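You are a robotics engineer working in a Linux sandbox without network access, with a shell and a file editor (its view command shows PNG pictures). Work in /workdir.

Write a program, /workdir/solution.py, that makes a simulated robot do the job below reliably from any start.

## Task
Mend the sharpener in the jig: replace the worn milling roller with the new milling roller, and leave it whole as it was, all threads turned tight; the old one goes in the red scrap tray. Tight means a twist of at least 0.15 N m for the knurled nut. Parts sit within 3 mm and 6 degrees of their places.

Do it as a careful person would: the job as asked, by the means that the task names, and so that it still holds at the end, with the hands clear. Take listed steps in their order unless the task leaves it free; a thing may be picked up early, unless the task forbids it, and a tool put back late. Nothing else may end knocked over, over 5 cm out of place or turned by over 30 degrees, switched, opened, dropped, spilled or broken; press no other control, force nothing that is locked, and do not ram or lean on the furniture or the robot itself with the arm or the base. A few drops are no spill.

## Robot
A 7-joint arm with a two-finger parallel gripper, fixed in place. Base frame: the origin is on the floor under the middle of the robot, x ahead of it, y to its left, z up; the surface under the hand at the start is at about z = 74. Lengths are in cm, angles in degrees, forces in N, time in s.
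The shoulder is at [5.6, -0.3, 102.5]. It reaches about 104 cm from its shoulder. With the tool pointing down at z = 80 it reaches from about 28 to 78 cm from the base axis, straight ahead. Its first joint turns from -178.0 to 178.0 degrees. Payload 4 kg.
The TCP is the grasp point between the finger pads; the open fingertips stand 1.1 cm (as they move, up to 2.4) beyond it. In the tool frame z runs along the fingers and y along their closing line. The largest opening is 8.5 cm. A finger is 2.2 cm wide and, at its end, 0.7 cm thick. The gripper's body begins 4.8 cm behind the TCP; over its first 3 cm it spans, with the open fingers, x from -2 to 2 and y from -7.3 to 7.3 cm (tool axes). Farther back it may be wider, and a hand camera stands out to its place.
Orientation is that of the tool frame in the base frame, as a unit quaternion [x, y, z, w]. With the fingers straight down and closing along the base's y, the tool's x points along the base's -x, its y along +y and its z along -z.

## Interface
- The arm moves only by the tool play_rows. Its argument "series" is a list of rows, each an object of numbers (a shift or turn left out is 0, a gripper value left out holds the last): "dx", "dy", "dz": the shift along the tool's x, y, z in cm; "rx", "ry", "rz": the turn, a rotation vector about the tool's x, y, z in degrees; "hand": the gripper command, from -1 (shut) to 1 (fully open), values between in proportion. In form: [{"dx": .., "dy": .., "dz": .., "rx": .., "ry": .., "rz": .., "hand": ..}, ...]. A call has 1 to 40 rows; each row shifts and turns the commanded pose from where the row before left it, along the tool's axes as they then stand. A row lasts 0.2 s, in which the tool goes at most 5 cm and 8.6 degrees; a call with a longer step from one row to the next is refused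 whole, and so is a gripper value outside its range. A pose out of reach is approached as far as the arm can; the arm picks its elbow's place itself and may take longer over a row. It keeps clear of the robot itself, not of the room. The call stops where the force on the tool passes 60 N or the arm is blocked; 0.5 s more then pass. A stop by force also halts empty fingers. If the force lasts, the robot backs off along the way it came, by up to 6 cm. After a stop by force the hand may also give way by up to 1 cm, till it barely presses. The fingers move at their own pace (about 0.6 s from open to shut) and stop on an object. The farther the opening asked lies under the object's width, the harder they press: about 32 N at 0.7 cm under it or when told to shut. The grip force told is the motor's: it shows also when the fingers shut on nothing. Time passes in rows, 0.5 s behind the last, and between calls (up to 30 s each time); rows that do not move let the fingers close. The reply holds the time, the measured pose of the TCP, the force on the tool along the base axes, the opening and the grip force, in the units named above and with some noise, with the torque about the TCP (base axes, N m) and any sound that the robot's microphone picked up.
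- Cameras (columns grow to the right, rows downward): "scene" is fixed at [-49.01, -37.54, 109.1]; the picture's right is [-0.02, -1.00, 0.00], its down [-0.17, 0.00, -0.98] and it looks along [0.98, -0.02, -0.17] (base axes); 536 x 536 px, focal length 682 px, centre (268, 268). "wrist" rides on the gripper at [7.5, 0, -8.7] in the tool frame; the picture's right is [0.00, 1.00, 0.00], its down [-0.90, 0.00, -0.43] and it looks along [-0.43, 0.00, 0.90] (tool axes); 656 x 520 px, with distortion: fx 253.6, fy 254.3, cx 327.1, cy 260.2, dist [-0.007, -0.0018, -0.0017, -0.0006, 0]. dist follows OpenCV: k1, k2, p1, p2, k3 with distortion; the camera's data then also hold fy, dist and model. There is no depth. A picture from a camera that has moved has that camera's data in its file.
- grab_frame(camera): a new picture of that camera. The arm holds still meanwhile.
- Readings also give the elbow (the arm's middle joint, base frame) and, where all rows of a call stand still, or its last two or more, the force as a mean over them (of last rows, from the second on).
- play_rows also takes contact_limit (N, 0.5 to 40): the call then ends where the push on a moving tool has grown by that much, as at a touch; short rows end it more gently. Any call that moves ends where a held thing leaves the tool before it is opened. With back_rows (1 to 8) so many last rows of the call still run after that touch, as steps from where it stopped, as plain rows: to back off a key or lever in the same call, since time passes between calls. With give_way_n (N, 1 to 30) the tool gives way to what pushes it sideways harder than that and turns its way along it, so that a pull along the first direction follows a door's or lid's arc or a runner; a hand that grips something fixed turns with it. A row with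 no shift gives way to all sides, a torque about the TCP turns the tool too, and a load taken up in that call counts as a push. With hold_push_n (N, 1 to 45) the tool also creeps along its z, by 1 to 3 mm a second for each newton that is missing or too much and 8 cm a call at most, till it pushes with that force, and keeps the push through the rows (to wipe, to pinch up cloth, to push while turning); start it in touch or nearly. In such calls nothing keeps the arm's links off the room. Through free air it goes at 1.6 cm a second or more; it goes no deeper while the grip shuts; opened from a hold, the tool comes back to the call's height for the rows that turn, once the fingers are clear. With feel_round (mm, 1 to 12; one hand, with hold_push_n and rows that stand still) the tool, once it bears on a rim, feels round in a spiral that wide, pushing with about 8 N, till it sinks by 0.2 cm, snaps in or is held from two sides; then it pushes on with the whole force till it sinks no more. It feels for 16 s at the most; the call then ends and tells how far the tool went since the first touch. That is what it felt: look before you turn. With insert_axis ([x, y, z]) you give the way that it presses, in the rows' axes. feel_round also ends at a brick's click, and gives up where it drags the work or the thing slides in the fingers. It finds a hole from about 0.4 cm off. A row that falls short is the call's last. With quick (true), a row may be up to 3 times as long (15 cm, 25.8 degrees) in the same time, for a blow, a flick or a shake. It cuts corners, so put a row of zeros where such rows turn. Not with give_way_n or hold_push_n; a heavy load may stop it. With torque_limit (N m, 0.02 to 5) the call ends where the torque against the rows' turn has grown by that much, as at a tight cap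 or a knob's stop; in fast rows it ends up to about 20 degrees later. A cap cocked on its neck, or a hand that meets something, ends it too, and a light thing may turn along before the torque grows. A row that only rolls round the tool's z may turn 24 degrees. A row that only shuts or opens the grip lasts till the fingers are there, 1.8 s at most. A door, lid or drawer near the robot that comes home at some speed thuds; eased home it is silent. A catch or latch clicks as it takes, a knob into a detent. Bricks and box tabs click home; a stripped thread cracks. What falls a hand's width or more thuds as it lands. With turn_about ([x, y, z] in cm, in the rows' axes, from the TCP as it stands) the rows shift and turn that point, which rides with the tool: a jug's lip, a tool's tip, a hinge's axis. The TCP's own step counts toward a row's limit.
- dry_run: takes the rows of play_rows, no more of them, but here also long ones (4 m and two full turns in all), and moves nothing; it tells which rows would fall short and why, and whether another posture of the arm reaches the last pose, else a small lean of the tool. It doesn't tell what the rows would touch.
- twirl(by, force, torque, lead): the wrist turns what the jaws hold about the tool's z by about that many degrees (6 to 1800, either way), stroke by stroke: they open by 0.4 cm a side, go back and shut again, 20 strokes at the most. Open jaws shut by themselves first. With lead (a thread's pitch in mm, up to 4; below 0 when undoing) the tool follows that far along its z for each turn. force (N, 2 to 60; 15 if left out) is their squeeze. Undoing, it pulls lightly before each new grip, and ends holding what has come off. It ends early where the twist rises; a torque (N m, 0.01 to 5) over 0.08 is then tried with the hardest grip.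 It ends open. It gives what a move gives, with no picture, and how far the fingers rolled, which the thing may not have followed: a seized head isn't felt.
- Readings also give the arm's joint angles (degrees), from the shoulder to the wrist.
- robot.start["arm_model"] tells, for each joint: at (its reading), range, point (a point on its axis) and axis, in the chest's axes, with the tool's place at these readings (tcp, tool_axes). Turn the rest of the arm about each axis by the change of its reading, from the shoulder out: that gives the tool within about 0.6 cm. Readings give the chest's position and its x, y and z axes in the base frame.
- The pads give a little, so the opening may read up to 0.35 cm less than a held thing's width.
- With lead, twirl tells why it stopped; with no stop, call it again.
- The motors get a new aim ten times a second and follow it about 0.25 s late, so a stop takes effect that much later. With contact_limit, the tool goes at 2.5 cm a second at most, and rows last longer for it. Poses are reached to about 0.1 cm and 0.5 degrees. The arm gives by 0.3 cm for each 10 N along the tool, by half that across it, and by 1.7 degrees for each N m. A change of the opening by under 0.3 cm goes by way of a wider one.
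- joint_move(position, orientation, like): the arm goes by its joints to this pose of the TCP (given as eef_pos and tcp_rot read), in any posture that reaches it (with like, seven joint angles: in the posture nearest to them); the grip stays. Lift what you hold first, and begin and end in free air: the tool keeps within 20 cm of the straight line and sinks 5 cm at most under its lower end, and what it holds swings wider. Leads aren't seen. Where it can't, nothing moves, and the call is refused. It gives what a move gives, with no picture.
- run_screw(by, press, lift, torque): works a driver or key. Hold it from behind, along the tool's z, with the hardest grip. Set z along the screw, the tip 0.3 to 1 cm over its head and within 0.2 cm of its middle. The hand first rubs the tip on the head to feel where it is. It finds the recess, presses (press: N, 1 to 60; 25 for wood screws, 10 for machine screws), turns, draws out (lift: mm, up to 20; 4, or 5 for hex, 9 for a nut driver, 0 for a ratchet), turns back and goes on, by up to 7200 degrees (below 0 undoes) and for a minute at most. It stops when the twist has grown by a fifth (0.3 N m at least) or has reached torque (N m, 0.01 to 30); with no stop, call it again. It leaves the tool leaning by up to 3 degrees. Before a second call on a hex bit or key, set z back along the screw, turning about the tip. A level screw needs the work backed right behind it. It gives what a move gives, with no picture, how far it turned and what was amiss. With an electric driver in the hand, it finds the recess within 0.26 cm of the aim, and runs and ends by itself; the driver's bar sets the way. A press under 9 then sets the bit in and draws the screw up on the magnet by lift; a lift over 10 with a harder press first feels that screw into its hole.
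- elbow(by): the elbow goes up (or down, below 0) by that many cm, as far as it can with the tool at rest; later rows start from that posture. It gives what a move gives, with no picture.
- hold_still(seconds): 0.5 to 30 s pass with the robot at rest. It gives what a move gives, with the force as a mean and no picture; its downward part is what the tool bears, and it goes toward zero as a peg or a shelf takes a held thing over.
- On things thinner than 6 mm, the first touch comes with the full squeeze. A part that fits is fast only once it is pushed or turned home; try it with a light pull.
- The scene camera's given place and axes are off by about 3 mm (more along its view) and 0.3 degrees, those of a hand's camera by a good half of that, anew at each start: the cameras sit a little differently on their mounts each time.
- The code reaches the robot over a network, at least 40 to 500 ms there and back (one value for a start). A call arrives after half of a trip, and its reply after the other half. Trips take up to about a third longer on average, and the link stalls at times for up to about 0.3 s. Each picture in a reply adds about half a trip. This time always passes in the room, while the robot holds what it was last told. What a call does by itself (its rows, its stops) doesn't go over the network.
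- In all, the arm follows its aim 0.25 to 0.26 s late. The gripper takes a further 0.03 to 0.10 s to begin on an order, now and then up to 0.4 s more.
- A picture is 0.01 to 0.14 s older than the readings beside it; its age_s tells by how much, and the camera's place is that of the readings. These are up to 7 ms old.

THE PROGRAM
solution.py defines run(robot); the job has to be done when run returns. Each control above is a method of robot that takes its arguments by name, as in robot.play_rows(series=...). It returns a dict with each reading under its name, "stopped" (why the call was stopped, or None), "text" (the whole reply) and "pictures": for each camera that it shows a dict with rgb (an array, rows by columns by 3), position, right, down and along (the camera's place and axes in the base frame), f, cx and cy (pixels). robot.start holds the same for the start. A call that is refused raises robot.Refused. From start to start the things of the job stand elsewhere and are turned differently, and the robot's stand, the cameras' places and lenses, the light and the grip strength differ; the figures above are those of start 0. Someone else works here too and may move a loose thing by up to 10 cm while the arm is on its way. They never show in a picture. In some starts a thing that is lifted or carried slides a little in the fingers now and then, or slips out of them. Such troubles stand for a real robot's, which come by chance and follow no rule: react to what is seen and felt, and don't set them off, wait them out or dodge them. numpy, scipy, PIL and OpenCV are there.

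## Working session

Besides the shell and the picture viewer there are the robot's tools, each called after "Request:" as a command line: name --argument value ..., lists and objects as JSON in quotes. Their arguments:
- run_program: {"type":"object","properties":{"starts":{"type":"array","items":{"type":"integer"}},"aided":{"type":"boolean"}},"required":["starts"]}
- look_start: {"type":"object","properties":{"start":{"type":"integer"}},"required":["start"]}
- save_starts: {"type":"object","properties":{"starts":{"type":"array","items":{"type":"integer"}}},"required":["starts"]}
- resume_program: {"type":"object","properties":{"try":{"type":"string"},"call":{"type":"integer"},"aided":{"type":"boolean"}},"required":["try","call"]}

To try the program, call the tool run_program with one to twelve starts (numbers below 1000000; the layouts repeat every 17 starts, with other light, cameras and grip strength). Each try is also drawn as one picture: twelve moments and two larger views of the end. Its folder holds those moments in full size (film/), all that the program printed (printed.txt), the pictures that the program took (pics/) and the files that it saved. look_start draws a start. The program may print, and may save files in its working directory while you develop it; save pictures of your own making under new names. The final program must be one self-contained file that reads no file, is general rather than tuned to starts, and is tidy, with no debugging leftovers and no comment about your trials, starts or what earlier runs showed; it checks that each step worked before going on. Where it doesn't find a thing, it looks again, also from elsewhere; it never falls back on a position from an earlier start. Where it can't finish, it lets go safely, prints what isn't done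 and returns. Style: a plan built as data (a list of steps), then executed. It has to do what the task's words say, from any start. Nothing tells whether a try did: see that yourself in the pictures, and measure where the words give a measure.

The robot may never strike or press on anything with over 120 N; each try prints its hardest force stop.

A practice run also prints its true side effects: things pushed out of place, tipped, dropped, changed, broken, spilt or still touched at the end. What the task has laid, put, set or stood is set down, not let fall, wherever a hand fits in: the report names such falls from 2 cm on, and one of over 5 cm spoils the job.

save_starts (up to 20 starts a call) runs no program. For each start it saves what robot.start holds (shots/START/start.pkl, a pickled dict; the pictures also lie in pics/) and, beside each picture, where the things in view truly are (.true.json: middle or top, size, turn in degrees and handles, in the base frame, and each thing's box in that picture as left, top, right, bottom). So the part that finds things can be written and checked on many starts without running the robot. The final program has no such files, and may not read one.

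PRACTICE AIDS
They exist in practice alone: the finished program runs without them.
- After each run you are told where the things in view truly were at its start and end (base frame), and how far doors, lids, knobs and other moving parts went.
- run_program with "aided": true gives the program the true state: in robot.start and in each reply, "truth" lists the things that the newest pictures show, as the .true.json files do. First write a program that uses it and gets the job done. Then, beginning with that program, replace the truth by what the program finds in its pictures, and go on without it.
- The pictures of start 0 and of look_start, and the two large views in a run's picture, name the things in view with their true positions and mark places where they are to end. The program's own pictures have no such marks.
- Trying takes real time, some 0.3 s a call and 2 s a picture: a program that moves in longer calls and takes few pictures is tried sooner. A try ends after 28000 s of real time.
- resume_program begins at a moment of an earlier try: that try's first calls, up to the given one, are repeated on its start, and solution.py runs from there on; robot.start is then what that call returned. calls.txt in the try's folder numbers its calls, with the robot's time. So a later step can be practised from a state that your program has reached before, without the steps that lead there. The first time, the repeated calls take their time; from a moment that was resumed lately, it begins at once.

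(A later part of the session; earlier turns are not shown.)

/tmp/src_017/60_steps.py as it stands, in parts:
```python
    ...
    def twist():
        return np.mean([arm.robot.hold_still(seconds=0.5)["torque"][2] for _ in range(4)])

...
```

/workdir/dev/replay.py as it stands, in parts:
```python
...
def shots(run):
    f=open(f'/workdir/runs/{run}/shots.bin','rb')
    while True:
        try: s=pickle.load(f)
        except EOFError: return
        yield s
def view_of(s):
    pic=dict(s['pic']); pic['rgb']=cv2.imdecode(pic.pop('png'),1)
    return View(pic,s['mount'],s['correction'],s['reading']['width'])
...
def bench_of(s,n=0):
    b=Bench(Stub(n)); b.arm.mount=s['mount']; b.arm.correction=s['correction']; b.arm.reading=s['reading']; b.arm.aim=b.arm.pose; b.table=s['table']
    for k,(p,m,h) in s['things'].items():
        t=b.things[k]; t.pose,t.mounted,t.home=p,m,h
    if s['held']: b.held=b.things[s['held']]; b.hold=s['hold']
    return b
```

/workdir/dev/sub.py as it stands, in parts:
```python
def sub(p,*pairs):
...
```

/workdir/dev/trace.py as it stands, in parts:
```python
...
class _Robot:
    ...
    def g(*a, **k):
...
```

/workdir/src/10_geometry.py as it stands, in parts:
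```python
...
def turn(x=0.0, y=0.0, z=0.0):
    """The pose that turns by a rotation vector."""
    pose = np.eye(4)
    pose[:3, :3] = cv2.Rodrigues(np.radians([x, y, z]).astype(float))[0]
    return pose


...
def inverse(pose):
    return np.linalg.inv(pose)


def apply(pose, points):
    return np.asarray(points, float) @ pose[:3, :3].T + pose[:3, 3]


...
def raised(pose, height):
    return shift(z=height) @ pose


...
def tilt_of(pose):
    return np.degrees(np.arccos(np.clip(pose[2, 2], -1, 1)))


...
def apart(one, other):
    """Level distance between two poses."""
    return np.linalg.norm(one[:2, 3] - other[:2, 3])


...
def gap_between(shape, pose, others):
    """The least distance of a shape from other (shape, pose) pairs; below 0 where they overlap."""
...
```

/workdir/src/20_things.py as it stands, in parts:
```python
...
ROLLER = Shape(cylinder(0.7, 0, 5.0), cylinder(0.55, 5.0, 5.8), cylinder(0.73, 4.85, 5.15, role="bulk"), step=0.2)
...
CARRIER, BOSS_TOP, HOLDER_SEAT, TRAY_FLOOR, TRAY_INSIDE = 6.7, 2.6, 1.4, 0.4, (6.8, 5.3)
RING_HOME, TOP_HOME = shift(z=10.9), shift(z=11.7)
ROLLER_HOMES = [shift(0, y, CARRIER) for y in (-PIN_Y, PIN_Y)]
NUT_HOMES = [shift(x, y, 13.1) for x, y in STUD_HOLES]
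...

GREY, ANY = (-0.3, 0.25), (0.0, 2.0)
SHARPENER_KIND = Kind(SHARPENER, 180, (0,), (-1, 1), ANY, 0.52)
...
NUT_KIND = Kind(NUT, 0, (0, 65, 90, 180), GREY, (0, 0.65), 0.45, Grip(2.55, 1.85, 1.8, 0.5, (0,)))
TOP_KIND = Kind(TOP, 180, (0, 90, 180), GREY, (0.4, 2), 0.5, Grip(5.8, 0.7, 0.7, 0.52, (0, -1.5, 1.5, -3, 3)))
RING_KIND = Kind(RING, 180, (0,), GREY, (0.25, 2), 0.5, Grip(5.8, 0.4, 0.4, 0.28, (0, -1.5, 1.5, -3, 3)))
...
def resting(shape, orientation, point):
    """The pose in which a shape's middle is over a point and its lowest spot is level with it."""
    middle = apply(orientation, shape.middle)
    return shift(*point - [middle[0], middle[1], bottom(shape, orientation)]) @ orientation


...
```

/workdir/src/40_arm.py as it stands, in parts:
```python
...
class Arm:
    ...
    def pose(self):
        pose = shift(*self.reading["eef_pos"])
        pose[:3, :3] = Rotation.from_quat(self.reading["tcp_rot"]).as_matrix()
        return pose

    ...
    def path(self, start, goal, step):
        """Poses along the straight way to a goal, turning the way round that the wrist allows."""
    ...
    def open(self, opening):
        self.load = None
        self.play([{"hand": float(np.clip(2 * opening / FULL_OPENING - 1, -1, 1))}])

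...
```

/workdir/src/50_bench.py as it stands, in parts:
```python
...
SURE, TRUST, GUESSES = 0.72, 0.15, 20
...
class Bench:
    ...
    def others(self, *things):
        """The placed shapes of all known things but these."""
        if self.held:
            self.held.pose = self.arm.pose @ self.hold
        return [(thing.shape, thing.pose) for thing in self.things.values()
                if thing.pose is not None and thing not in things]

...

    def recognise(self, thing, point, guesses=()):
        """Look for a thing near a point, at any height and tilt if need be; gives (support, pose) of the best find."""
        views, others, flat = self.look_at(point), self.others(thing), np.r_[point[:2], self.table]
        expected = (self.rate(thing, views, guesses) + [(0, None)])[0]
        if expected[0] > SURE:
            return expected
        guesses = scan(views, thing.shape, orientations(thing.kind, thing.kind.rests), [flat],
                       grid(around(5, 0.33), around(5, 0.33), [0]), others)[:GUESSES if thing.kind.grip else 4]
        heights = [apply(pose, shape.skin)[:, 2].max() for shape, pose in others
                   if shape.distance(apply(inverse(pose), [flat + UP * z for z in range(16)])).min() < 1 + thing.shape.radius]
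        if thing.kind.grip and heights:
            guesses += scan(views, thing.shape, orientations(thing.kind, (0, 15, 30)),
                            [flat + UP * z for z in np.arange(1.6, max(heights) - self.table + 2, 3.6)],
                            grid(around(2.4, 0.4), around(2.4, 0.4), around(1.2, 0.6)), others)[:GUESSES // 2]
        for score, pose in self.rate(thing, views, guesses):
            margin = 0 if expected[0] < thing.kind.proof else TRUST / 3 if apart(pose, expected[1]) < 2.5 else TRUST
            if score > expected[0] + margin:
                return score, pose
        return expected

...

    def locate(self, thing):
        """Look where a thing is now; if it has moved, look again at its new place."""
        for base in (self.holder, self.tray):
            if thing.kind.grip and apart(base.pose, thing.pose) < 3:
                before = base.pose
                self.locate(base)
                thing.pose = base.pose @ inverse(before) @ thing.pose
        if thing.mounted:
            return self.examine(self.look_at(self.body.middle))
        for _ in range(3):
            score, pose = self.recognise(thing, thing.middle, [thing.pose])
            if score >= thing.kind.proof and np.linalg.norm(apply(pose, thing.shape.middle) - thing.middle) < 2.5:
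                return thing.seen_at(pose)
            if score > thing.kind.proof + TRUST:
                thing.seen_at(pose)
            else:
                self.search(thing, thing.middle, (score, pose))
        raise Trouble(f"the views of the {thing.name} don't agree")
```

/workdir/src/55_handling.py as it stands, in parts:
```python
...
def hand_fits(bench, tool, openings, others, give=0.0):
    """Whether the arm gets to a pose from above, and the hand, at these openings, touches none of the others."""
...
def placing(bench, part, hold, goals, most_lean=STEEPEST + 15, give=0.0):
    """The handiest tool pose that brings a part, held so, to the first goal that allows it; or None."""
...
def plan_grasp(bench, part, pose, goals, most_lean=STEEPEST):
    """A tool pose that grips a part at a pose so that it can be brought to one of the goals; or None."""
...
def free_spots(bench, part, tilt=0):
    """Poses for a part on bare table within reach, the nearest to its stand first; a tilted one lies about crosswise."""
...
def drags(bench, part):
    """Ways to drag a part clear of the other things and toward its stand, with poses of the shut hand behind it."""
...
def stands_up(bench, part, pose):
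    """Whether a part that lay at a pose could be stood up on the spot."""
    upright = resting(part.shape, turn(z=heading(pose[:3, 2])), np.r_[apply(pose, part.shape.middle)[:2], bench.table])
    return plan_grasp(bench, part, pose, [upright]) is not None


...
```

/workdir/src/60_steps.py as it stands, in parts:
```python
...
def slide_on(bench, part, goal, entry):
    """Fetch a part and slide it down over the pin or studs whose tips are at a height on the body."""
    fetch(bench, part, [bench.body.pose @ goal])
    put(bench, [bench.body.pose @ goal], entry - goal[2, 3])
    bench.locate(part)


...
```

```bash
cd /workdir; cat dev/trace.py dev/build.sh dev/stress.py dev/t7.py dev/replay.py dev/sub.py; ls runs | tail -30
```

```text
# ======================= development trace (not part of the final program) =======================
import pickle as _pickle, time as _time, traceback as _tb
np.set_printoptions(suppress=True, precision=2, linewidth=250)
_LOG = open('log.txt', 'w', buffering=1)
_S = dict(n=0, t=0.0, truth=[], depth=0, bench=None, k=0)
_SHOTS = open('shots.bin', 'wb')
_NAMES = {'first nut': 'knurled nut', 'second nut': 'knurled nut', 'top': 'sharpener top', 'ring gear': 'ring gear',
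          'worn roller': 'worn milling roller', 'new roller': 'new milling roller', 'scrap tray': 'scrap tray',
          'roller holder': 'roller holder', 'body': 'sharpener body'}
def _log(*a):
    print('%4d %6.1f' % (_S['n'], _S['t']), ' ' * _S['depth'], *a, file=_LOG)
def _err(thing, pose=None):
    pose = thing.pose if pose is None else pose
    ts = [t for t in _S['truth'] or [] if t['name'] == _NAMES.get(thing.name) and 'centre' in t]
    if not ts or pose is None: return ''
    sk = apply(pose, thing.shape.skin); m = apply(pose, thing.shape.middle)
    t = min(ts, key=lambda t: np.linalg.norm(m - t['centre']))
    return 'ERR %s true tilt %s%s' % (m - t['centre'], t.get('tilt'), ' dyaw %.1f' % wrap(yaw_of(pose) - t['yaw'], thing.kind.period) if thing.kind.period else '')
def _p(pose): return '%s t%.1f y%.1f' % (pose[:3, 3], tilt_of(pose), yaw_of(pose))
class _Robot:
    def __init__(s, r): s.r = r; s.start = r.start; s.Refused = r.Refused
    def __getattr__(s, name):
        def call(**k):
            o = getattr(s.r, name)(**k); _S['n'] += 1; _S['t'] = o.get('time_s', _S['t'])
            if name == 'grab_frame':
                _S['truth'] = o.get('truth'); b = _S['bench']; pic = dict(o['pictures'][k['camera']])
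                pic['png'] = cv2.imencode('.png', pic.pop('rgb'))[1]
                b.others()
                _pickle.dump(dict(n=_S['n'], cam=k['camera'], pic=pic, truth=o.get('truth'), mount=b.arm.mount, correction=b.arm.correction,
                                  reading={a: v for a, v in b.arm.reading.items() if a not in ('pictures', 'truth')}, table=b.table, held=b.held and b.held.name, hold=b.hold,
                                  things={t.name: (t.pose, t.mounted, t.home) for t in b.things.values()}), _SHOTS); _SHOTS.flush()
            if 'eef_pos' in o:
                print('%4d %6.1f      .' % (_S['n'], _S['t']), name, len(k.get('series', [])), {a: v for a, v in k.items() if a != 'series'} or '', np.array(o['eef_pos']), 'j%s' % np.round(o['joint angles']).astype(int)[4:],
                      'F', np.array(o.get('mean force', o['force'])), 'tz %.2f w %.2f g %.0f' % (o['torque'][2], o['width'], o['grasp_force']), (o['stopped'] or '')[:60], file=_LOG)
            return o
        return call
def _wrap(owner, name, after=None, before=None):
    get, put_ = (owner.__getitem__, owner.__setitem__) if isinstance(owner, dict) else (lambda n: getattr(owner, n), lambda n, v: setattr(owner, n, v))
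    f = get(name)
    def g(*a, **k):
        if before: before(*a, **k)
        _S['depth'] += 1; t0 = _time.process_time()
        try: r = f(*a, **k)
        except Exception as e:
            _S['depth'] -= 1
            if not getattr(e, 'told', 0): _log('!!', name, repr(e)); e.told = 1
            raise
        _S['depth'] -= 1; _S['cpu'] = _time.process_time() - t0
        if after: after(r, *a, **k)
        return r
    put_(name, g)
_G = globals()
_wrap(Bench, '__init__', lambda r, b, robot: _S.update(bench=b))
_wrap(_G, 'perform', before=lambda b, label, *a: _log('=====', label))
_wrap(Bench, 'rate', lambda r, b, th, vs, gs: _log('rate', th.name, len(vs), 'views', len(gs), 'guesses', np.array([x[0] for x in r[:4]]), *([_p(r[0][1]), 'tone', np.array(tone(vs, th.shape, r[0][1], b.others(th))), _err(th, r[0][1])] if r else [])))
_wrap(Bench, 'recognise', lambda r, b, th, *a: _log('recognise', th.name, '%.2f' % r[0], *([] if r[1] is None else [_p(r[1]), _err(th, r[1])]), 'cpu %.1f' % _S['cpu']))
_wrap(Bench, 'search', before=lambda b, th, p, *a: _log('SEARCH', th.name, p))
_wrap(Bench, 'examine', lambda r, b, vs, *a: _log('examine', _p(b.body.pose), 'in jig', (inverse(b.jig.pose) @ b.body.pose)[:2, 3], 'corr', b.arm.correction[:3, 3], rotation_of(b.arm.correction), _err(b.body),
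      {t.name[:6]: round(float(support(vs, t.shape, t.pose, b.others(t))), 2) for t in b.things.values() if t.mounted}))
_wrap(_G, 'plan_grasp', lambda r, b, part, pose, goals, *a: _log('plan', part.name, 't%.0f' % tilt_of(pose), len(goals), 'goals', 't%.0f' % tilt_of(goals[0]) if len(goals) else '', None if r is None else '%s lean %.0f twist %.0f' % (r[:3, 3], 180 - tilt_of(r), b.arm.twist(r)), 'cpu %.1f' % _S['cpu']))
_wrap(_G, 'drag', lambda r, b, part: _log('DRAGGED', part.name, _p(part.pose), 'cpu %.1f' % _S['cpu']), lambda b, part: _log('DRAG', part.name, _p(part.pose)))
_wrap(_G, 'pick', before=lambda b, part, tool: _log('PICK', part.name))
_wrap(_G, 'put', before=lambda b, goals, *a, **k: _log('PUT', b.held.name, _p(goals[0]) if len(goals) else None))
def _grip_after(r, b, view):
    d = inverse(_S['hold']) @ b.hold
    _log('grip', b.held.name, 'moved', (b.hold - _S['hold'])[:3, 3], 'tip %.1f' % tilt_of(d), 'support %.2f' % support([view], b.held.shape, view.tool @ b.hold, b.others(b.held)), _err(b.held, view.tool @ b.hold))
_wrap(_G, 'check_grip', _grip_after, lambda b, v: _S.update(hold=b.hold))
_wrap(_G, 'seat', lambda r, b, tool, sl: _log('SEATED', b.held.name, 'after', _S['k'], 'pushes; off', (b.arm.pose - tool)[:3, 3]), lambda b, tool, sl: _S.update(k=0))
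_wrap(Arm, 'push', lambda r, a, goal, step, force: (_S.update(k=_S['k'] + 1), _log('push', r, 'short by', (a.pose - goal)[:3, 3])))
_wrap(_G, 'tighten', lambda r, b, nut: _log('TIGHTEN', nut.name, '%.3f' % r, 'twist %.0f' % b.arm.twist(b.arm.pose)))
_wrap(Arm, 'wiggle', lambda r, a, *p: _log('wiggle'))
_run = run
def run(robot):
    try: _run(_Robot(robot))
    except Exception:
        _log(_tb.format_exc()); print(_tb.format_exc()[-600:])
    _log('END cpu %.0f' % _time.process_time())
#!/bin/bash
# build.sh [extra dev files...]  ("final" for the plain program)
cd /workdir
if [ "$1" = final ]; then cat src/[0-9]*.py > solution.py; else cat src/[0-9]*.py dev/trace.py "$@" > solution.py; fi
python -m py_compile solution.py && wc -l solution.py


# ---- stress: let go of the part somewhere along some carries; skip the running down of the nuts
_RNG = np.random.default_rng()
_DROP = dict(on=False, count=0)
_follow, _carry = Arm.follow, Bench.carry
def _carry2(b, goal):
    name = b.held.name
    chance = DROP_CHANCE * (0.5 if _DROP.get(name, 0) >= 1 else 1) * (0 if _DROP.get(name, 0) >= 2 else 1)
    _DROP['on'] = _RNG.random() < chance
    if _DROP['on']: _DROP[name] = _DROP.get(name, 0) + 1
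    _carry(b, goal)
def _follow2(arm, poses, **limits):
    if not _DROP['on']: return _follow(arm, poses, **limits)
    _DROP['on'] = False; b = _S['bench']
    lengths = np.cumsum([np.linalg.norm((p - q)[:3, 3]) * (1 if p[2, 3] > b.table + 8 else 0.3) for p, q in zip(poses, poses[1:])])
    k = 1 + int(np.searchsorted(lengths, _RNG.random() * lengths[-1]))
    _follow(arm, poses[:k + 1], **limits)
    at = inverse(b.jig.pose) @ arm.pose @ b.hold
    _log('DROP', b.held.name, 'at', at[:3, 3]); print('DROP', b.held.name, at[:3, 3].round())
    width = arm.opening; arm.open(width + 0.7); arm.open(width - 1)
    raise Trouble('dropped')
Bench.carry, Arm.follow = _carry2, _follow2
def _screw_on(bench, name):
    nut = bench.things[name]
    survey_table(bench); bench.locate(bench.body); bench.locate(nut)
    if not on_stud(bench, nut):
        slide_on(bench, nut, raised(nut.home, THREAD_LENGTH), STUD_TOP)
        if not on_stud(bench, nut): raise Trouble(f"the {name} isn't on its stud")
PLAN[:] = [(s[0], _screw_on, *s[2:]) if s[1] is screw_on else s for s in PLAN]
_perform = perform
def perform(bench, label, action, *arguments):
    for _ in range(ATTEMPTS + 2):
        try:
            _log('=====', label); clear_hand(bench); action(bench, *arguments); return True
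        except (Trouble, bench.arm.robot.Refused) as trouble:
            if str(trouble) != 'dropped': print(f"{label}: {trouble}")
            if 'nowhere' in str(trouble) and _DROP.get('lost'): return False
            _DROP['lost'] = 'nowhere' in str(trouble)
    return False
DROP_CHANCE = 0.45
exec(open('/workdir/dev/replay.py').read())
import os
for n in range(17):
    run=[r for r in (f'017_start{n}',f'015_start{n}',f'014_start{n}',f'013_start{n}') if os.path.exists(f'/workdir/runs/{r}/shots.bin')]
    if not run: print(n,'none'); continue
    s=None
    for x in shots(run[0]):
        if x['cam']=='wrist' and x['reading']['eef_pos'][2]>104 and x['things']['roller holder'][0] is not None: s=x; break
    v=view_of(s); b=bench_of(s,n); b.overview=v
    t0=time.time(); out=[]
    for name in ('first nut','second nut','top','ring gear'):
        p=b.things[name]; g=free_spots(b,p); tool=plan_grasp(b,p,g,60)
        out.append('%s %d %s %s'%(name[:4],len(g),apply(inverse(b.jig.pose),g[0][:3,3])[:2].round() if g else None,None if tool is None else (round(180-tilt_of(tool)),round(b.arm.twist(tool)))))
        if g: p.pose=g[0]; p.mounted=False
    print(n,' | '.join(out),'r %.0f'%np.linalg.norm((b.jig.pose[:3,3]-b.arm.base)[:2]),'%.1f'%(time.time()-t0))
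exec(open('/workdir/dev/core.py').read())
def shots(run):
    f=open(f'/workdir/runs/{run}/shots.bin','rb')
    while True:
        try: s=pickle.load(f)
        except EOFError: return
        yield s
def view_of(s):
    pic=dict(s['pic']); pic['rgb']=cv2.imdecode(pic.pop('png'),1)
    return View(pic,s['mount'],s['correction'],s['reading']['width'])
class Stub:
    def __init__(s,n): s.start=pickle.load(open(f'/workdir/shots/{n}/start.pkl','rb'))
    def dry_run(s,**k): return {}
def bench_of(s,n=0):
    b=Bench(Stub(n)); b.arm.mount=s['mount']; b.arm.correction=s['correction']; b.arm.reading=s['reading']; b.arm.aim=b.arm.pose; b.table=s['table']
    for k,(p,m,h) in s['things'].items():
        t=b.things[k]; t.pose,t.mounted,t.home=p,m,h
    if s['held']: b.held=b.things[s['held']]; b.hold=s['hold']
    return b
def sub(p,*pairs):
    p='/workdir/'+p if '/' in p else '/workdir/src/'+p; s=open(p).read()
    for a,b in pairs:
        if isinstance(a,tuple):
            i=s.index(a[0]); j=s.index(a[1],i) if a[1] else len(s); s=s[:i]+b+s[j:]
        else:
            assert a in s,a; s=s.replace(a,b)
    open(p,'w').write(s)
017_start2
017_start3
017_start4
017_start7
017_start8
018_start1
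019_start0
019_start11
019_start12
019_start14
019_start16
019_start2
019_start4
019_start5
019_start6
019_start7
019_start8
019_start9
020_start1
020_start10
020_start11
020_start13
020_start14
020_start15
020_start16
020_start3
020_start4
020_start5
020_start6
020_start7
```

```bash
cd /workdir; python - <<'E'
exec(open('/workdir/dev/sub.py').read())
sub('20_things.py',("GREY, ANY = (-0.3, 0.25)","GREY, ANY = (-0.3, 0.31)"))
sub('50_bench.py',
("def recognise(self, thing, point, guesses=()):","def recognise(self, thing, point, guesses=(), sure=SURE):"),
("if expected[0] > SURE:","if expected[0] > sure:"),
("""            margin = 0 if expected[0] < thing.kind.proof else TRUST / 3 if apart(pose, expected[1]) < 2.5 else TRUST
            if score > expected[0] + margin:
                return score, pose
""","""            if expected[0] < thing.kind.proof:
                margin = 0
            else:
                margin = TRUST if thing.shape is ROLLER or apart(pose, expected[1]) > 2.5 else TRUST / 3
            if score > expected[0] + margin:
                return score, pose
"""),
("""    def locate(self, thing):
        \"\"\"Look where a thing is now; if it has moved, look again at its new place.\"\"\"""",
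"""    def locate(self, thing, sure=SURE):
        \"\"\"Look where a thing is now; unless it shows surely where it was, look round, and again at any new place.\"\"\""""),
("self.recognise(thing, thing.middle, [thing.pose])","self.recognise(thing, thing.middle, [thing.pose], sure)"))
sub('60_steps.py',("""entry - goal[2, 3])
    bench.locate(part)""","""entry - goal[2, 3])
    bench.locate(part, sure=part.kind.proof)"""))
E
cat dev/core.py | head -20
cat > dev/t20.py <<'E'
exec(open('/workdir/dev/replay.py').read())
import os,sys
def desc(b,tool): return None if tool is None else (round(180-tilt_of(tool)),round(b.arm.twist(tool)))
for n in map(int,sys.argv[1:]):
    run=[r for r in (f'020_start{n}',f'019_start{n}',f'017_start{n}',f'015_start{n}',f'014_start{n}',f'013_start{n}') if os.path.exists(f'/workdir/runs/{r}/shots.bin')]
    if not run: print(n,'none'); continue
    s=None
    for x in shots(run[0]):
        if x['cam']=='wrist' and x['reading']['eef_pos'][2]>104 and x['things']['new roller'][0] is not None: s=x; break
    v=view_of(s); b=bench_of(s,n); b.overview=v
    t0=time.time(); out=[]
    for name in ('first nut','second nut','top','ring gear'):
        p=b.things[name]; g=free_spots(b,p); tool=plan_grasp(b,p,p.pose,g)
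        out.append('%s %d %s %s'%(name[:4],len(g),apply(inverse(b.jig.pose),g[0][:3,3])[:2].round() if g else None,desc(b,tool)))
        if g: p.pose=g[0]; p.mounted=False
    w=b.things['worn roller']
    for home in ROLLER_HOMES:
        w.pose=b.body.pose@home
        floor = raised(b.tray.pose, TRAY_FLOOR)
        goals = [floor] + [resting(w.shape, floor @ turn(z=spin) @ turn(y=90), floor[:3, 3]) for spin in range(0, 360, 30)]
        t=plan_grasp(b,w,w.pose,goals,30); out.append('worn %s->%s'%(desc(b,t),None if t is None else desc(b,placing(b,w,inverse(t)@w.pose,goals))))
    w.pose=floor
    for name,home in (('new roller',ROLLER_HOMES[0]),('ring gear',RING_HOME),('top',TOP_HOME),('second nut',NUT_HOMES[1]),('first nut',NUT_HOMES[0])):
        p=b.things[name]; t=plan_grasp(b,p,p.pose,[b.body.pose@raised(home,0.6*(p.kind is NUT_KIND))],30); out.append('%s %s'%(name[:4],desc(b,t))); p.pose=b.body.pose@home
    print(n,' | '.join(out),'r %.0f'%np.linalg.norm((b.jig.pose[:3,3]-b.arm.base)[:2]),'%.1f'%(time.time()-t0),flush=True)
E
(python dev/t20.py 0 1 2 3 4 5 6 7 8 > /tmp/o1 2>&1 &  python dev/t20.py 9 10 11 12 13 14 15 16 > /tmp/o2 2>&1; wait); cat /tmp/o1 /tmp/o2
```

```text
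import glob,pickle,sys,time
exec(compile(''.join(open(f).read() for f in sorted(glob.glob('/workdir/src/[0-9]*.py'))),'core','exec'))
np.set_printoptions(suppress=True,precision=2,linewidth=200)
def tool_of(p,R):
    T=np.eye(4); T[:3,:3]=R; T[:3,3]=p; return T
def start_mount(n):
    s=pickle.load(open(f'/workdir/shots/{n}/start.pkl','rb'))
    return inverse(tool_of(s['eef_pos'],Rotation.from_quat(s['tcp_rot']).as_matrix()))@camera_pose(s['pictures']['wrist'])
def draw(view,items,others=(),centre=None,half=110,s=3,text='',hand=False):
    c=np.array([328,290]) if centre is None else view.project(np.array(centre)[None])[0].astype(int)
    c=np.clip(c,half,view.size-half); l,t=c-half
    im=cv2.resize(view.picture['rgb'][t:t+2*half,l:l+2*half,::-1],None,fx=s,fy=s,interpolation=cv2.INTER_CUBIC)
    im=(255*(im/255.)**0.7).astype(np.uint8)
    def dot(u,col):
        u=(u-[l,t]+0.5)*s-0.5; cv2.circle(im,(int(u[0]*16),int(u[1]*16)),14,col,-1,cv2.LINE_AA,4)
    items=list(items)
    for i,(sh,P) in enumerate(items):
        p,n=view.edges(sh,P,without(items,i)+list(others)); o=view.match(p,n,1.5)
        for u,k in zip(view.project(p),o): dot(u,(0,255,0) if abs(k)<1 else (0,0,255))
    if hand:
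0 firs 4 [-26.  -8.] (0, 149) | seco 4 [-26.  -2.] (0, 128) | top 8 [-16. -10.] (0, 94) | ring 8 [-16.  -0.] (0, 94) | worn (0, 124)->(0, 127) | worn (0, 124)->(0, 127) | new  (0, 147) | ring (0, -104) | top (0, -107) | seco (0, 125) | firs (0, 122) r 51 1.2
1 firs 4 [-26.  -8.] (0, 149) | seco 4 [-26.  -2.] (0, 127) | top 8 [-16. -10.] (0, 93) | ring 8 [-16.  -0.] (0, 93) | worn (0, 123)->(0, 126) | worn (0, 123)->(0, 126) | new  (0, 120) | ring (0, -103) | top (0, -106) | seco (0, 127) | firs (0, 125) r 56 1.2
2 firs 4 [-26.  -8.] (0, 124) | seco 4 [-26.  -2.] (0, 131) | top 8 [-16. -10.] (0, 98) | ring 8 [-16.  -0.] (0, 98) | worn (15, -137)->(15, -138) | worn (15, -137)->(15, -138) | new  (0, 139) | ring (0, -97) | top (0, -99) | seco (0, 133) | firs (0, 131) r 61 4.5
3 firs 4 [-26.  -8.] (0, 130) | seco 4 [-26.  -2.] (0, 139) | top 8 [-16. -10.] (0, 105) | ring 8 [-16.  -0.] (0, 105) | worn (0, 135)->(0, 135) | worn (0, 134)->(0, 135) | new  (0, 129) | ring (0, -93) | top (0, -94) | seco (0, 135) | firs (0, 133) r 52 1.2
4 firs 4 [-26.  -8.] (0, -141) | seco 4 [-26.  -2.] (0, 136) | top 8 [-16. -10.] (0, 102) | ring 8 [-16.   0.] (0, 102) | worn (15, 14)->(15, 46) | worn (15, -132)->(15, -134) | new  (0, -146) | ring (0, -93) | top (0, -93) | seco (0, 138) | firs (0, 136) r 62 4.2
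5 firs 4 [-26.  -8.] (0, 149) | seco 4 [-26.  -2.] (0, 128) | top 8 [-16. -10.] (0, 93) | ring 8 [-16.  -0.] (0, 93) | worn (0, 124)->(0, 126) | worn (0, 123)->(0, 126) | new  (0, 121) | ring (0, -103) | top (0, -105) | seco (0, 127) | firs (0, 125) r 56 1.2
6 firs 4 [-26.  -8.] (0, 149) | seco 4 [-26.  -2.] (0, 126) | top 8 [-16. -10.] (0, 93) | ring 8 [-16.  -0.] (0, 93) | worn (15, -143)->(15, -143) | worn (15, -143)->(15, -143) | new  (0, 135) | ring (0, -101) | top (0, -103) | seco (0, 130) | firs (0, 129) r 66 4.5
7 firs 4 [-26.  -8.] (0, 149) | seco 4 [-26.  -2.] (0, 126) | top 8 [-16. -10.] (0, 93) | ring 8 [-16.  -0.] (0, 93) | worn (15, -143)->(15, -143) | worn (15, -143)->(15, -143) | new  (0, 143) | ring (0, -101) | top (0, -103) | seco (0, 130) | firs (0, 128) r 66 3.6
8 firs 4 [-26.  -8.] (0, 133) | seco 4 [-26.  -2.] (0, 140) | top 8 [-16. -10.] (0, 107) | ring 8 [-16.  -0.] (0, 107) | worn (15, 20)->(15, 17) | worn (15, 52)->(15, 17) | new  (0, 125) | ring (0, 92) | top (0, 93) | seco (0, 143) | firs (0, 142) r 63 3.4
9 firs 4 [-26.  -8.] (0, 129) | seco 4 [-26.  -2.] (0, 136) | top 8 [-16. -10.] (0, 102) | ring 8 [-16.  -0.] (0, 102) | worn (15, 15)->(15, 46) | worn (15, -132)->(15, -134) | new  (0, 141) | ring (0, -93) | top (0, -93) | seco (0, 138) | firs (0, 136) r 62 4.6
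10 firs 4 [-26.  -8.] (0, 124) | seco 4 [-26.  -2.] (0, 131) | top 8 [-16. -10.] (0, 98) | ring 8 [-16.  -0.] (0, 98) | worn (15, -137)->(15, -138) | worn (15, -137)->(15, -138) | new  (0, 130) | ring (0, -97) | top (0, -99) | seco (0, 133) | firs (0, 131) r 61 4.9
11 firs 4 [-26.  -8.] (0, 124) | seco 4 [-26.  -2.] (0, 132) | top 8 [-16. -10.] (0, 99) | ring 8 [-16.  -0.] (0, 99) | worn (0, 129)->(0, 130) | worn (0, 128)->(0, 130) | new  (0, 142) | ring (0, -98) | top (0, -99) | seco (0, 132) | firs (0, 130) r 56 1.3
12 firs 4 [-26.  -8.] (0, 133) | seco 4 [-26.  -2.] (0, 140) | top 8 [-16. -10.] (0, 107) | ring 8 [-16.  -0.] (0, 107) | worn (15, 20)->(15, 17) | worn (15, 52)->(15, 17) | new  (0, 148) | ring (0, 92) | top (0, 93) | seco (0, 143) | firs (0, 142) r 63 4.1
13 firs 4 [-26.  -8.] (0, 124) | seco 4 [-26.  -2.] (0, 130) | top 8 [-16. -10.] (0, 97) | ring 8 [-16.  -0.] (0, 97) | worn (15, -138)->(15, -156) | worn (15, -138)->(15, -156) | new  (0, 150) | ring (0, -97) | top (0, -98) | seco (0, 134) | firs (0, 133) r 66 4.3
14 firs 4 [-26.  -8.] (0, 145) | seco 4 [-26.  -2.] (0, 122) | top 8 [-16. -10.] (0, -91) | ring 4 [-16.  -0.] (0, -91) | worn (15, 144)->(15, 130) | worn (15, 144)->(15, 130) | new  (0, 132) | ring (0, -106) | top (0, -109) | seco (0, 125) | firs (0, 122) r 61 4.7
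15 firs 4 [-26.  -8.] (0, 133) | seco 4 [-26.  -2.] (0, 140) | top 8 [-16. -10.] (0, 107) | ring 8 [-16.  -0.] (0, 107) | worn (15, 20)->(15, 17) | worn (15, 52)->(15, 17) | new  (0, 140) | ring (0, 92) | top (0, 93) | seco (0, 143) | firs (0, 142) r 63 4.3
16 firs 4 [-26.  -8.] (0, 129) | seco 4 [-26.  -2.] (0, 135) | top 8 [-16. -10.] (0, 102) | ring 8 [-16.  -0.] (0, 102) | worn (30, 16)->(30, 49) | worn (30, 15)->(30, 49) | new  (0, 124) | ring (0, -92) | top (0, -92) | seco (0, 139) | firs (0, 138) r 67 8.3
```

```bash
cd /workdir; cat > dev/t21.py <<'E'
exec(open('/workdir/dev/replay.py').read())
import os,sys
def desc(b,tool): return None if tool is None else (round(180-tilt_of(tool)),round(b.arm.twist(tool)))
rng=np.random.default_rng(int(sys.argv[1]))
for n in map(int,sys.argv[1:]):
    run=[r for r in (f'020_start{n}',f'019_start{n}',f'017_start{n}',f'015_start{n}',f'014_start{n}',f'013_start{n}') if os.path.exists(f'/workdir/runs/{r}/shots.bin')]
    s=None
    for x in shots(run[0]):
        if x['cam']=='wrist' and x['reading']['eef_pos'][2]>104 and x['things']['new roller'][0] is not None: s=x; break
    v=view_of(s); b=bench_of(s,n); b.overview=v
    for name,tilt in (('first nut',65),('first nut',90),('first nut',180),('new roller',90),('top',180),('top',90)):
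      for rep in range(2):
        p=b.things[name]; old=p.pose,p.mounted; p.mounted=False
        while True:
            at=apply(b.jig.pose,[rng.uniform(-24,6),rng.uniform(-14,4),0]); at[2]=b.table
            p.pose=resting(p.shape,turn(z=rng.uniform(0,360))@turn(y=tilt)@turn(z=rng.uniform(0,360)*(tilt==180)),at)
            if gap_between(p.shape,p.pose,b.others(p))>0.2: break
        t0=time.time(); out=[]
        for k in range(4):
            if tilt_of(p.pose)<3: break
            for tl in np.arange(0,tilt_of(p.pose)+45,90):
                goals=free_spots(b,p,tl)
                if tl==90: goals=list(islice((g for g in goals if stands_up(b,p,g)),4))
                tool=plan_grasp(b,p,p.pose,goals)
                if tool is not None:
                    hold=inverse(tool)@p.pose; t2=placing(b,p,hold,goals); out.append('%s->%s t%d'%(desc(b,tool),desc(b,t2),tl)); p.pose=t2@hold; break
            else:
                ok=any(hand_fits(b,st,[0],b.others(),-0.2) and hand_fits(b,en,[0],b.others(p)) for st,en in drags(b,p))
                out.append('DRAG %s'%ok); break
        print(n,name,tilt,apply(inverse(b.jig.pose),at)[:2].round(),' | '.join(out),'%.1f'%(time.time()-t0),flush=True)
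        p.pose,p.mounted=old
E
(timeout 500 python dev/t21.py 0 4 16 > /tmp/o1 2>&1 & timeout 500  python dev/t21.py 6 11 12 > /tmp/o2 2>&1; wait); cat /tmp/o1 /tmp/o2
```

```text
0 first nut 65 [-5. -9.] (50, -144)->(15, -141) t0 0.3
0 first nut 65 [  2. -13.] (20, 146)->(45, 93) t0 0.0
0 first nut 90 [-23. -12.] (30, -78)->(60, -119) t0 0.1
0 first nut 90 [-6. -7.] DRAG False 1.4
0 first nut 180 [-20.  -1.] (60, -107)->(30, -71) t90 | (30, 71)->(60, -119) t0 1.9
0 first nut 180 [-9.  2.] (60, -114)->(30, -71) t90 | DRAG True 1.0
0 new roller 90 [-7. -8.] (30, -83)->(60, -131) t0 0.1
0 new roller 90 [-12.   2.] (30, 99)->(60, -131) t0 0.1
0 top 180 [-21.   1.] (30, -123)->(30, 69) t180 | (60, -123)->(60, -123) t180 | (60, -123)->(60, -123) t180 | (60, -123)->(60, -123) t180 113.1
0 top 180 [  2. -13.] (45, 81)->(45, 60) t180 | (60, -123)->(60, -123) t180 | (60, -123)->(60, -123) t180 | (60, -123)->(60, -123) t180 130.1
0 top 90 [-12. -10.] DRAG True 25.8
0 top 90 [-15.  -2.] DRAG True 34.2
4 first nut 65 [-13. -12.] (20, 105)->(45, 96) t0 0.1
4 first nut 65 [-11.   3.] (10, 44)->(15, -100) t90 | (30, 73)->(60, 107) t0 0.6
4 first nut 90 [-12.  -1.] (15, 116)->(15, -82) t90 | (30, 73)->(60, 107) t0 0.9
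4 first nut 90 [-21.  -1.] (0, 12)->(0, 89) t90 | (30, 73)->(60, 107) t0 0.4
4 first nut 180 [-24.   2.] (60, -102)->(30, -73) t90 | DRAG True 1.9
4 first nut 180 [-20.   4.] (60, -111)->(30, -73) t90 | DRAG True 2.0
4 new roller 90 [-10. -10.] (0, 158)->(0, -91) t90 | (30, 71)->(60, 112) t0 0.9
4 new roller 90 [-16.  -4.] (15, -155)->(15, 80) t90 | (30, 71)->(60, 112) t0 1.0
4 top 180 [-23.  -1.] (45, 89)->(45, -114) t180 | (60, -119)->(60, -119) t180 | (60, -119)->(60, -119) t180 | (60, -119)->(60, -119) t180 128.7
6 first nut 65 [-8. -8.] (20, -8)->(45, -105) t0 0.1
6 first nut 65 [ -4. -12.] (20, -127)->(45, -105) t0 0.1
6 first nut 90 [-24.   4.] (15, 142)->(15, -83) t90 | (30, 75)->(60, 96) t0 1.2
6 first nut 90 [-23. -10.] (15, 155)->(15, -98) t90 | (30, 75)->(60, 96) t0 1.2
6 first nut 180 [ -5. -12.] (60, 111)->(30, -75) t90 | DRAG True 3.5
6 first nut 180 [-20.  -6.] (60, -110)->(30, -75) t90 | DRAG True 3.1
6 new roller 90 [-11.   2.] (0, 22)->(0, -91) t90 | (30, 73)->(60, 112) t0 0.8
6 new roller 90 [ 5. -9.] DRAG True 0.8
6 top 180 [-15.   2.] (60, -97)->(60, -116) t180 | (60, -116)->(60, -116) t180 | (60, -116)->(60, -116) t180 | (60, -116)->(60, -116) t180 124.9
6 top 180 [  1. -12.] (15, -17)->(15, 98) t180 | (60, -116)->(60, -116) t180 | (60, -116)->(60, -116) t180 | (60, -116)->(60, -116) t180 123.5
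6 top 90 [-11.  -4.] DRAG True 29.8
6 top 90 [-18.  -4.] DRAG True 40.4
11 first nut 65 [-10.  -4.] (20, 86)->(45, 110) t0 0.1
11 first nut 65 [ 6. -9.] DRAG False 1.9
11 first nut 90 [-21.  -1.] (15, 150)->(15, -100) t90 | (30, 71)->(60, 103) t0 0.7
11 first nut 90 [ 5. -7.] DRAG False 1.9
11 first nut 180 [-21.  -0.] (60, -112)->(30, -72) t90 | DRAG True 1.6
11 first nut 180 [-10. -12.] (60, 120)->(30, -72) t90 | (30, 71)->(60, 103) t0 2.1
11 new roller 90 [-18.   3.] (30, 63)->(60, 121) t0 0.1
11 new roller 90 [-19.   4.] (30, 68)->(30, -110) t90 | (30, 70)->(60, 121) t0 1.0
11 top 180 [-17.  -4.] (30, -155)->(30, 106) t180 | (60, -121)->(60, -121) t180 | (60, -121)->(60, -121) t180 | (60, -121)->(60, -121) t180 124.2
```

```bash
cd /workdir; pkill -f t21.py; sed -i "s/p.pose=t2@hold; break/p.seen_at(t2@hold); break/; s/,('top',180),('top',90))/)/; s/for rep in range(2)/for rep in range(3)/" dev/t21.py
(timeout 400 python dev/t21.py 0 4 16 > /tmp/o1 2>&1 & timeout 400  python dev/t21.py 6 11 12 > /tmp/o2 2>&1; wait); cat /tmp/o1 /tmp/o2; grep -n "sure" src/*.py
```

```text
0 first nut 65 [-5. -9.] (50, -144)->(15, -141) t0 0.4
0 first nut 65 [  2. -13.] (20, 146)->(45, 93) t0 0.1
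0 first nut 65 [-23. -12.] (20, 95)->(45, 93) t0 0.1
0 first nut 90 [-6. -7.] DRAG False 1.7
0 first nut 90 [-20.  -1.] (15, -138)->(15, 79) t90 | (30, 71)->(60, -119) t0 0.8
0 first nut 90 [-9.  2.] (15, 12)->(15, 79) t90 | (30, 71)->(60, -119) t0 0.4
0 first nut 180 [-7. -8.] (45, -109)->(45, -64) t90 | (30, 71)->(60, -119) t0 1.5
0 first nut 180 [-12.   2.] (60, -108)->(30, -71) t90 | (30, 71)->(60, -119) t0 1.5
0 first nut 180 [-21.   1.] (60, -107)->(30, -71) t90 | (30, 71)->(60, -119) t0 1.8
0 new roller 90 [  2. -13.] (0, -6)->(0, -91) t90 | (30, 68)->(60, -131) t0 1.0
0 new roller 90 [-12. -10.] (30, 48)->(60, -131) t0 0.2
0 new roller 90 [-15.  -2.] (30, 84)->(60, -131) t0 0.1
4 first nut 65 [-13. -12.] (20, 105)->(45, 96) t0 0.1
4 first nut 65 [-11.   3.] (10, 44)->(15, -100) t90 | (30, 73)->(60, 107) t0 0.6
4 first nut 65 [-12.  -1.] (10, 118)->(15, -100) t90 | (30, 73)->(60, 107) t0 1.0
4 first nut 90 [-21.  -1.] (0, 12)->(0, 89) t90 | (30, 73)->(60, 107) t0 0.4
4 first nut 90 [-24.   2.] (0, -151)->(0, -91) t90 | (30, 73)->(60, 107) t0 0.7
4 first nut 90 [-20.   4.] (0, 0)->(0, 89) t90 | (30, 73)->(60, 107) t0 0.4
4 first nut 180 [-10. -10.] (60, -115)->(30, -73) t90 | (30, 73)->(60, 107) t0 2.6
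4 first nut 180 [-16.  -4.] (60, -103)->(30, -73) t90 | (30, 73)->(60, 107) t0 2.4
4 first nut 180 [-23.  -1.] (60, -109)->(30, -73) t90 | (30, 73)->(60, 107) t0 1.8
4 new roller 90 [ -2. -14.] (15, 155)->(15, -100) t90 | (30, 71)->(60, 112) t0 0.9
4 new roller 90 [  4. -13.] (15, 9)->(15, 99) t90 | (30, 71)->(60, 112) t0 0.8
4 new roller 90 [-14.  -6.] (15, -152)->(15, -100) t90 | (30, 71)->(60, 112) t0 1.0
16 first nut 65 [-16. -10.] (5, 2)->(60, -113) t0 0.2
16 first nut 65 [-20.  -9.] (20, -99)->(45, -109) t0 0.1
16 first nut 65 [-12.   2.] DRAG True 1.9
16 first nut 90 [-12.   1.] (0, 50)->(0, 89) t90 | (30, 74)->(60, 106) t0 0.7
16 first nut 90 [-22.  -2.] (30, 123)->(60, 106) t0 0.0
16 first nut 90 [  4. -12.] (15, 17)->(15, 98) t90 | (30, 74)->(60, 106) t0 0.7
16 first nut 180 [-13.  -6.] (60, -98)->(30, -74) t90 | (30, 74)->(60, 106) t0 2.0
16 first nut 180 [-1. -8.] (45, 106)->(45, -68) t90 | (30, 74)->(60, 106) t0 1.3
16 first nut 180 [-15. -11.] (60, -111)->(30, -74) t90 | (30, 74)->(60, 106) t0 2.8
16 new roller 90 [  2. -10.] (30, 94)->(60, 108) t0 0.1
16 new roller 90 [ -3. -11.] (15, -158)->(15, 81) t90 | (30, 73)->(60, 108) t0 0.9
16 new roller 90 [ -8. -12.] (30, 34)->(60, 108) t0 0.2
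6 first nut 65 [-8. -8.] (20, -8)->(45, -105) t0 0.2
6 first nut 65 [ -4. -12.] (20, -127)->(45, -105) t0 0.1
6 first nut 65 [-24.   4.] (10, 144)->(15, -98) t90 | (30, 75)->(60, 96) t0 2.4
6 first nut 90 [-23. -10.] (15, 155)->(15, -98) t90 | (30, 75)->(60, 96) t0 1.3
6 first nut 90 [ -5. -12.] (30, 92)->(60, 96) t0 0.1
6 first nut 90 [-20.  -6.] (30, -104)->(60, -107) t0 0.1
6 first nut 180 [-11.   2.] (60, -106)->(30, -75) t90 | (30, 75)->(60, 96) t0 1.9
6 first nut 180 [ 5. -9.] (60, 95)->(30, -75) t90 | (30, 75)->(60, 96) t0 1.9
6 first nut 180 [-15.   2.] (60, -97)->(30, -75) t90 | (30, 75)->(60, 96) t0 1.5
6 new roller 90 [  1. -12.] (15, 143)->(15, 81) t90 | (30, 73)->(60, 112) t0 1.1
6 new roller 90 [-11.  -4.] (0, -10)->(0, 89) t90 | (30, 73)->(60, 112) t0 0.8
6 new roller 90 [-18.  -4.] (30, 133)->(60, 112) t0 0.1
11 first nut 65 [-10.  -4.] (20, 86)->(45, 110) t0 0.1
11 first nut 65 [ 6. -9.] DRAG False 2.8
11 first nut 65 [-21.  -1.] (20, 151)->(45, 88) t0 0.0
11 first nut 90 [ 5. -7.] DRAG False 1.9
11 first nut 90 [-21.  -0.] (30, 120)->(60, 103) t0 0.0
11 first nut 90 [-10. -12.] (30, -83)->(60, -112) t0 0.1
11 first nut 180 [-18.   3.] (60, -98)->(30, -72) t90 | (30, 71)->(60, 103) t0 1.8
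11 first nut 180 [-19.   4.] (60, -108)->(30, -72) t90 | (30, 71)->(60, 103) t0 1.9
11 first nut 180 [-17.  -4.] (60, -118)->(30, -72) t90 | (30, 71)->(60, 103) t0 2.0
11 new roller 90 [ 4. -8.] DRAG False 2.4
11 new roller 90 [-14. -12.] (30, -12)->(60, -113) t0 0.1
11 new roller 90 [-17.  -1.] (15, -145)->(15, -101) t90 | (30, 70)->(60, 121) t0 0.9
12 first nut 65 [-17. -13.] (20, 129)->(45, 106) t0 0.1
12 first nut 65 [-15. -12.] (20, 121)->(45, 86) t0 0.1
12 first nut 65 [-14.   3.] (5, -57)->(60, -113) t0 0.1
12 first nut 90 [-22.  -5.] (15, 16)->(15, 80) t90 | (30, 72)->(60, 111) t0 0.6
12 first nut 90 [ -1. -10.] DRAG True 0.5
12 first nut 90 [-16. -10.] (30, 79)->(60, 111) t0 0.1
12 first nut 180 [  1. -11.] (60, -97)->(30, -73) t90 | (30, 72)->(60, 111) t0 2.1
12 first nut 180 [-15.  -3.] (60, -89)->(30, -73) t90 | (30, 72)->(60, 111) t0 1.9
12 first nut 180 [ -9. -12.] (60, 114)->(30, -73) t90 | (30, 72)->(60, 111) t0 2.3
12 new roller 90 [-22.  -8.] (30, -70)->(60, -112) t0 0.1
12 new roller 90 [ -4. -12.] (15, -9)->(15, -100) t90 | (30, 72)->(60, 115) t0 0.7
12 new roller 90 [ 0. -8.] DRAG True 1.2
src/50_bench.py:162:    def recognise(self, thing, point, guesses=(), sure=SURE):
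src/50_bench.py:166:        if expected[0] > sure:
src/50_bench.py:213:    def locate(self, thing, sure=SURE):
src/50_bench.py:214:        """Look where a thing is now; unless it shows surely where it was, look round, and again at any new place."""
src/50_bench.py:223:            score, pose = self.recognise(thing, thing.middle, [thing.pose], sure)
src/60_steps.py:196:    bench.locate(part, sure=part.kind.proof)
```

```bash
cd /workdir; sed -i 's/TOP_KIND = Kind(TOP, 180, (0, 90, 180)/TOP_KIND = Kind(TOP, 180, (0, 180)/' src/20_things.py; dev/build.sh; cp -r src /tmp/src_021
```

```text
1648 solution.py
```

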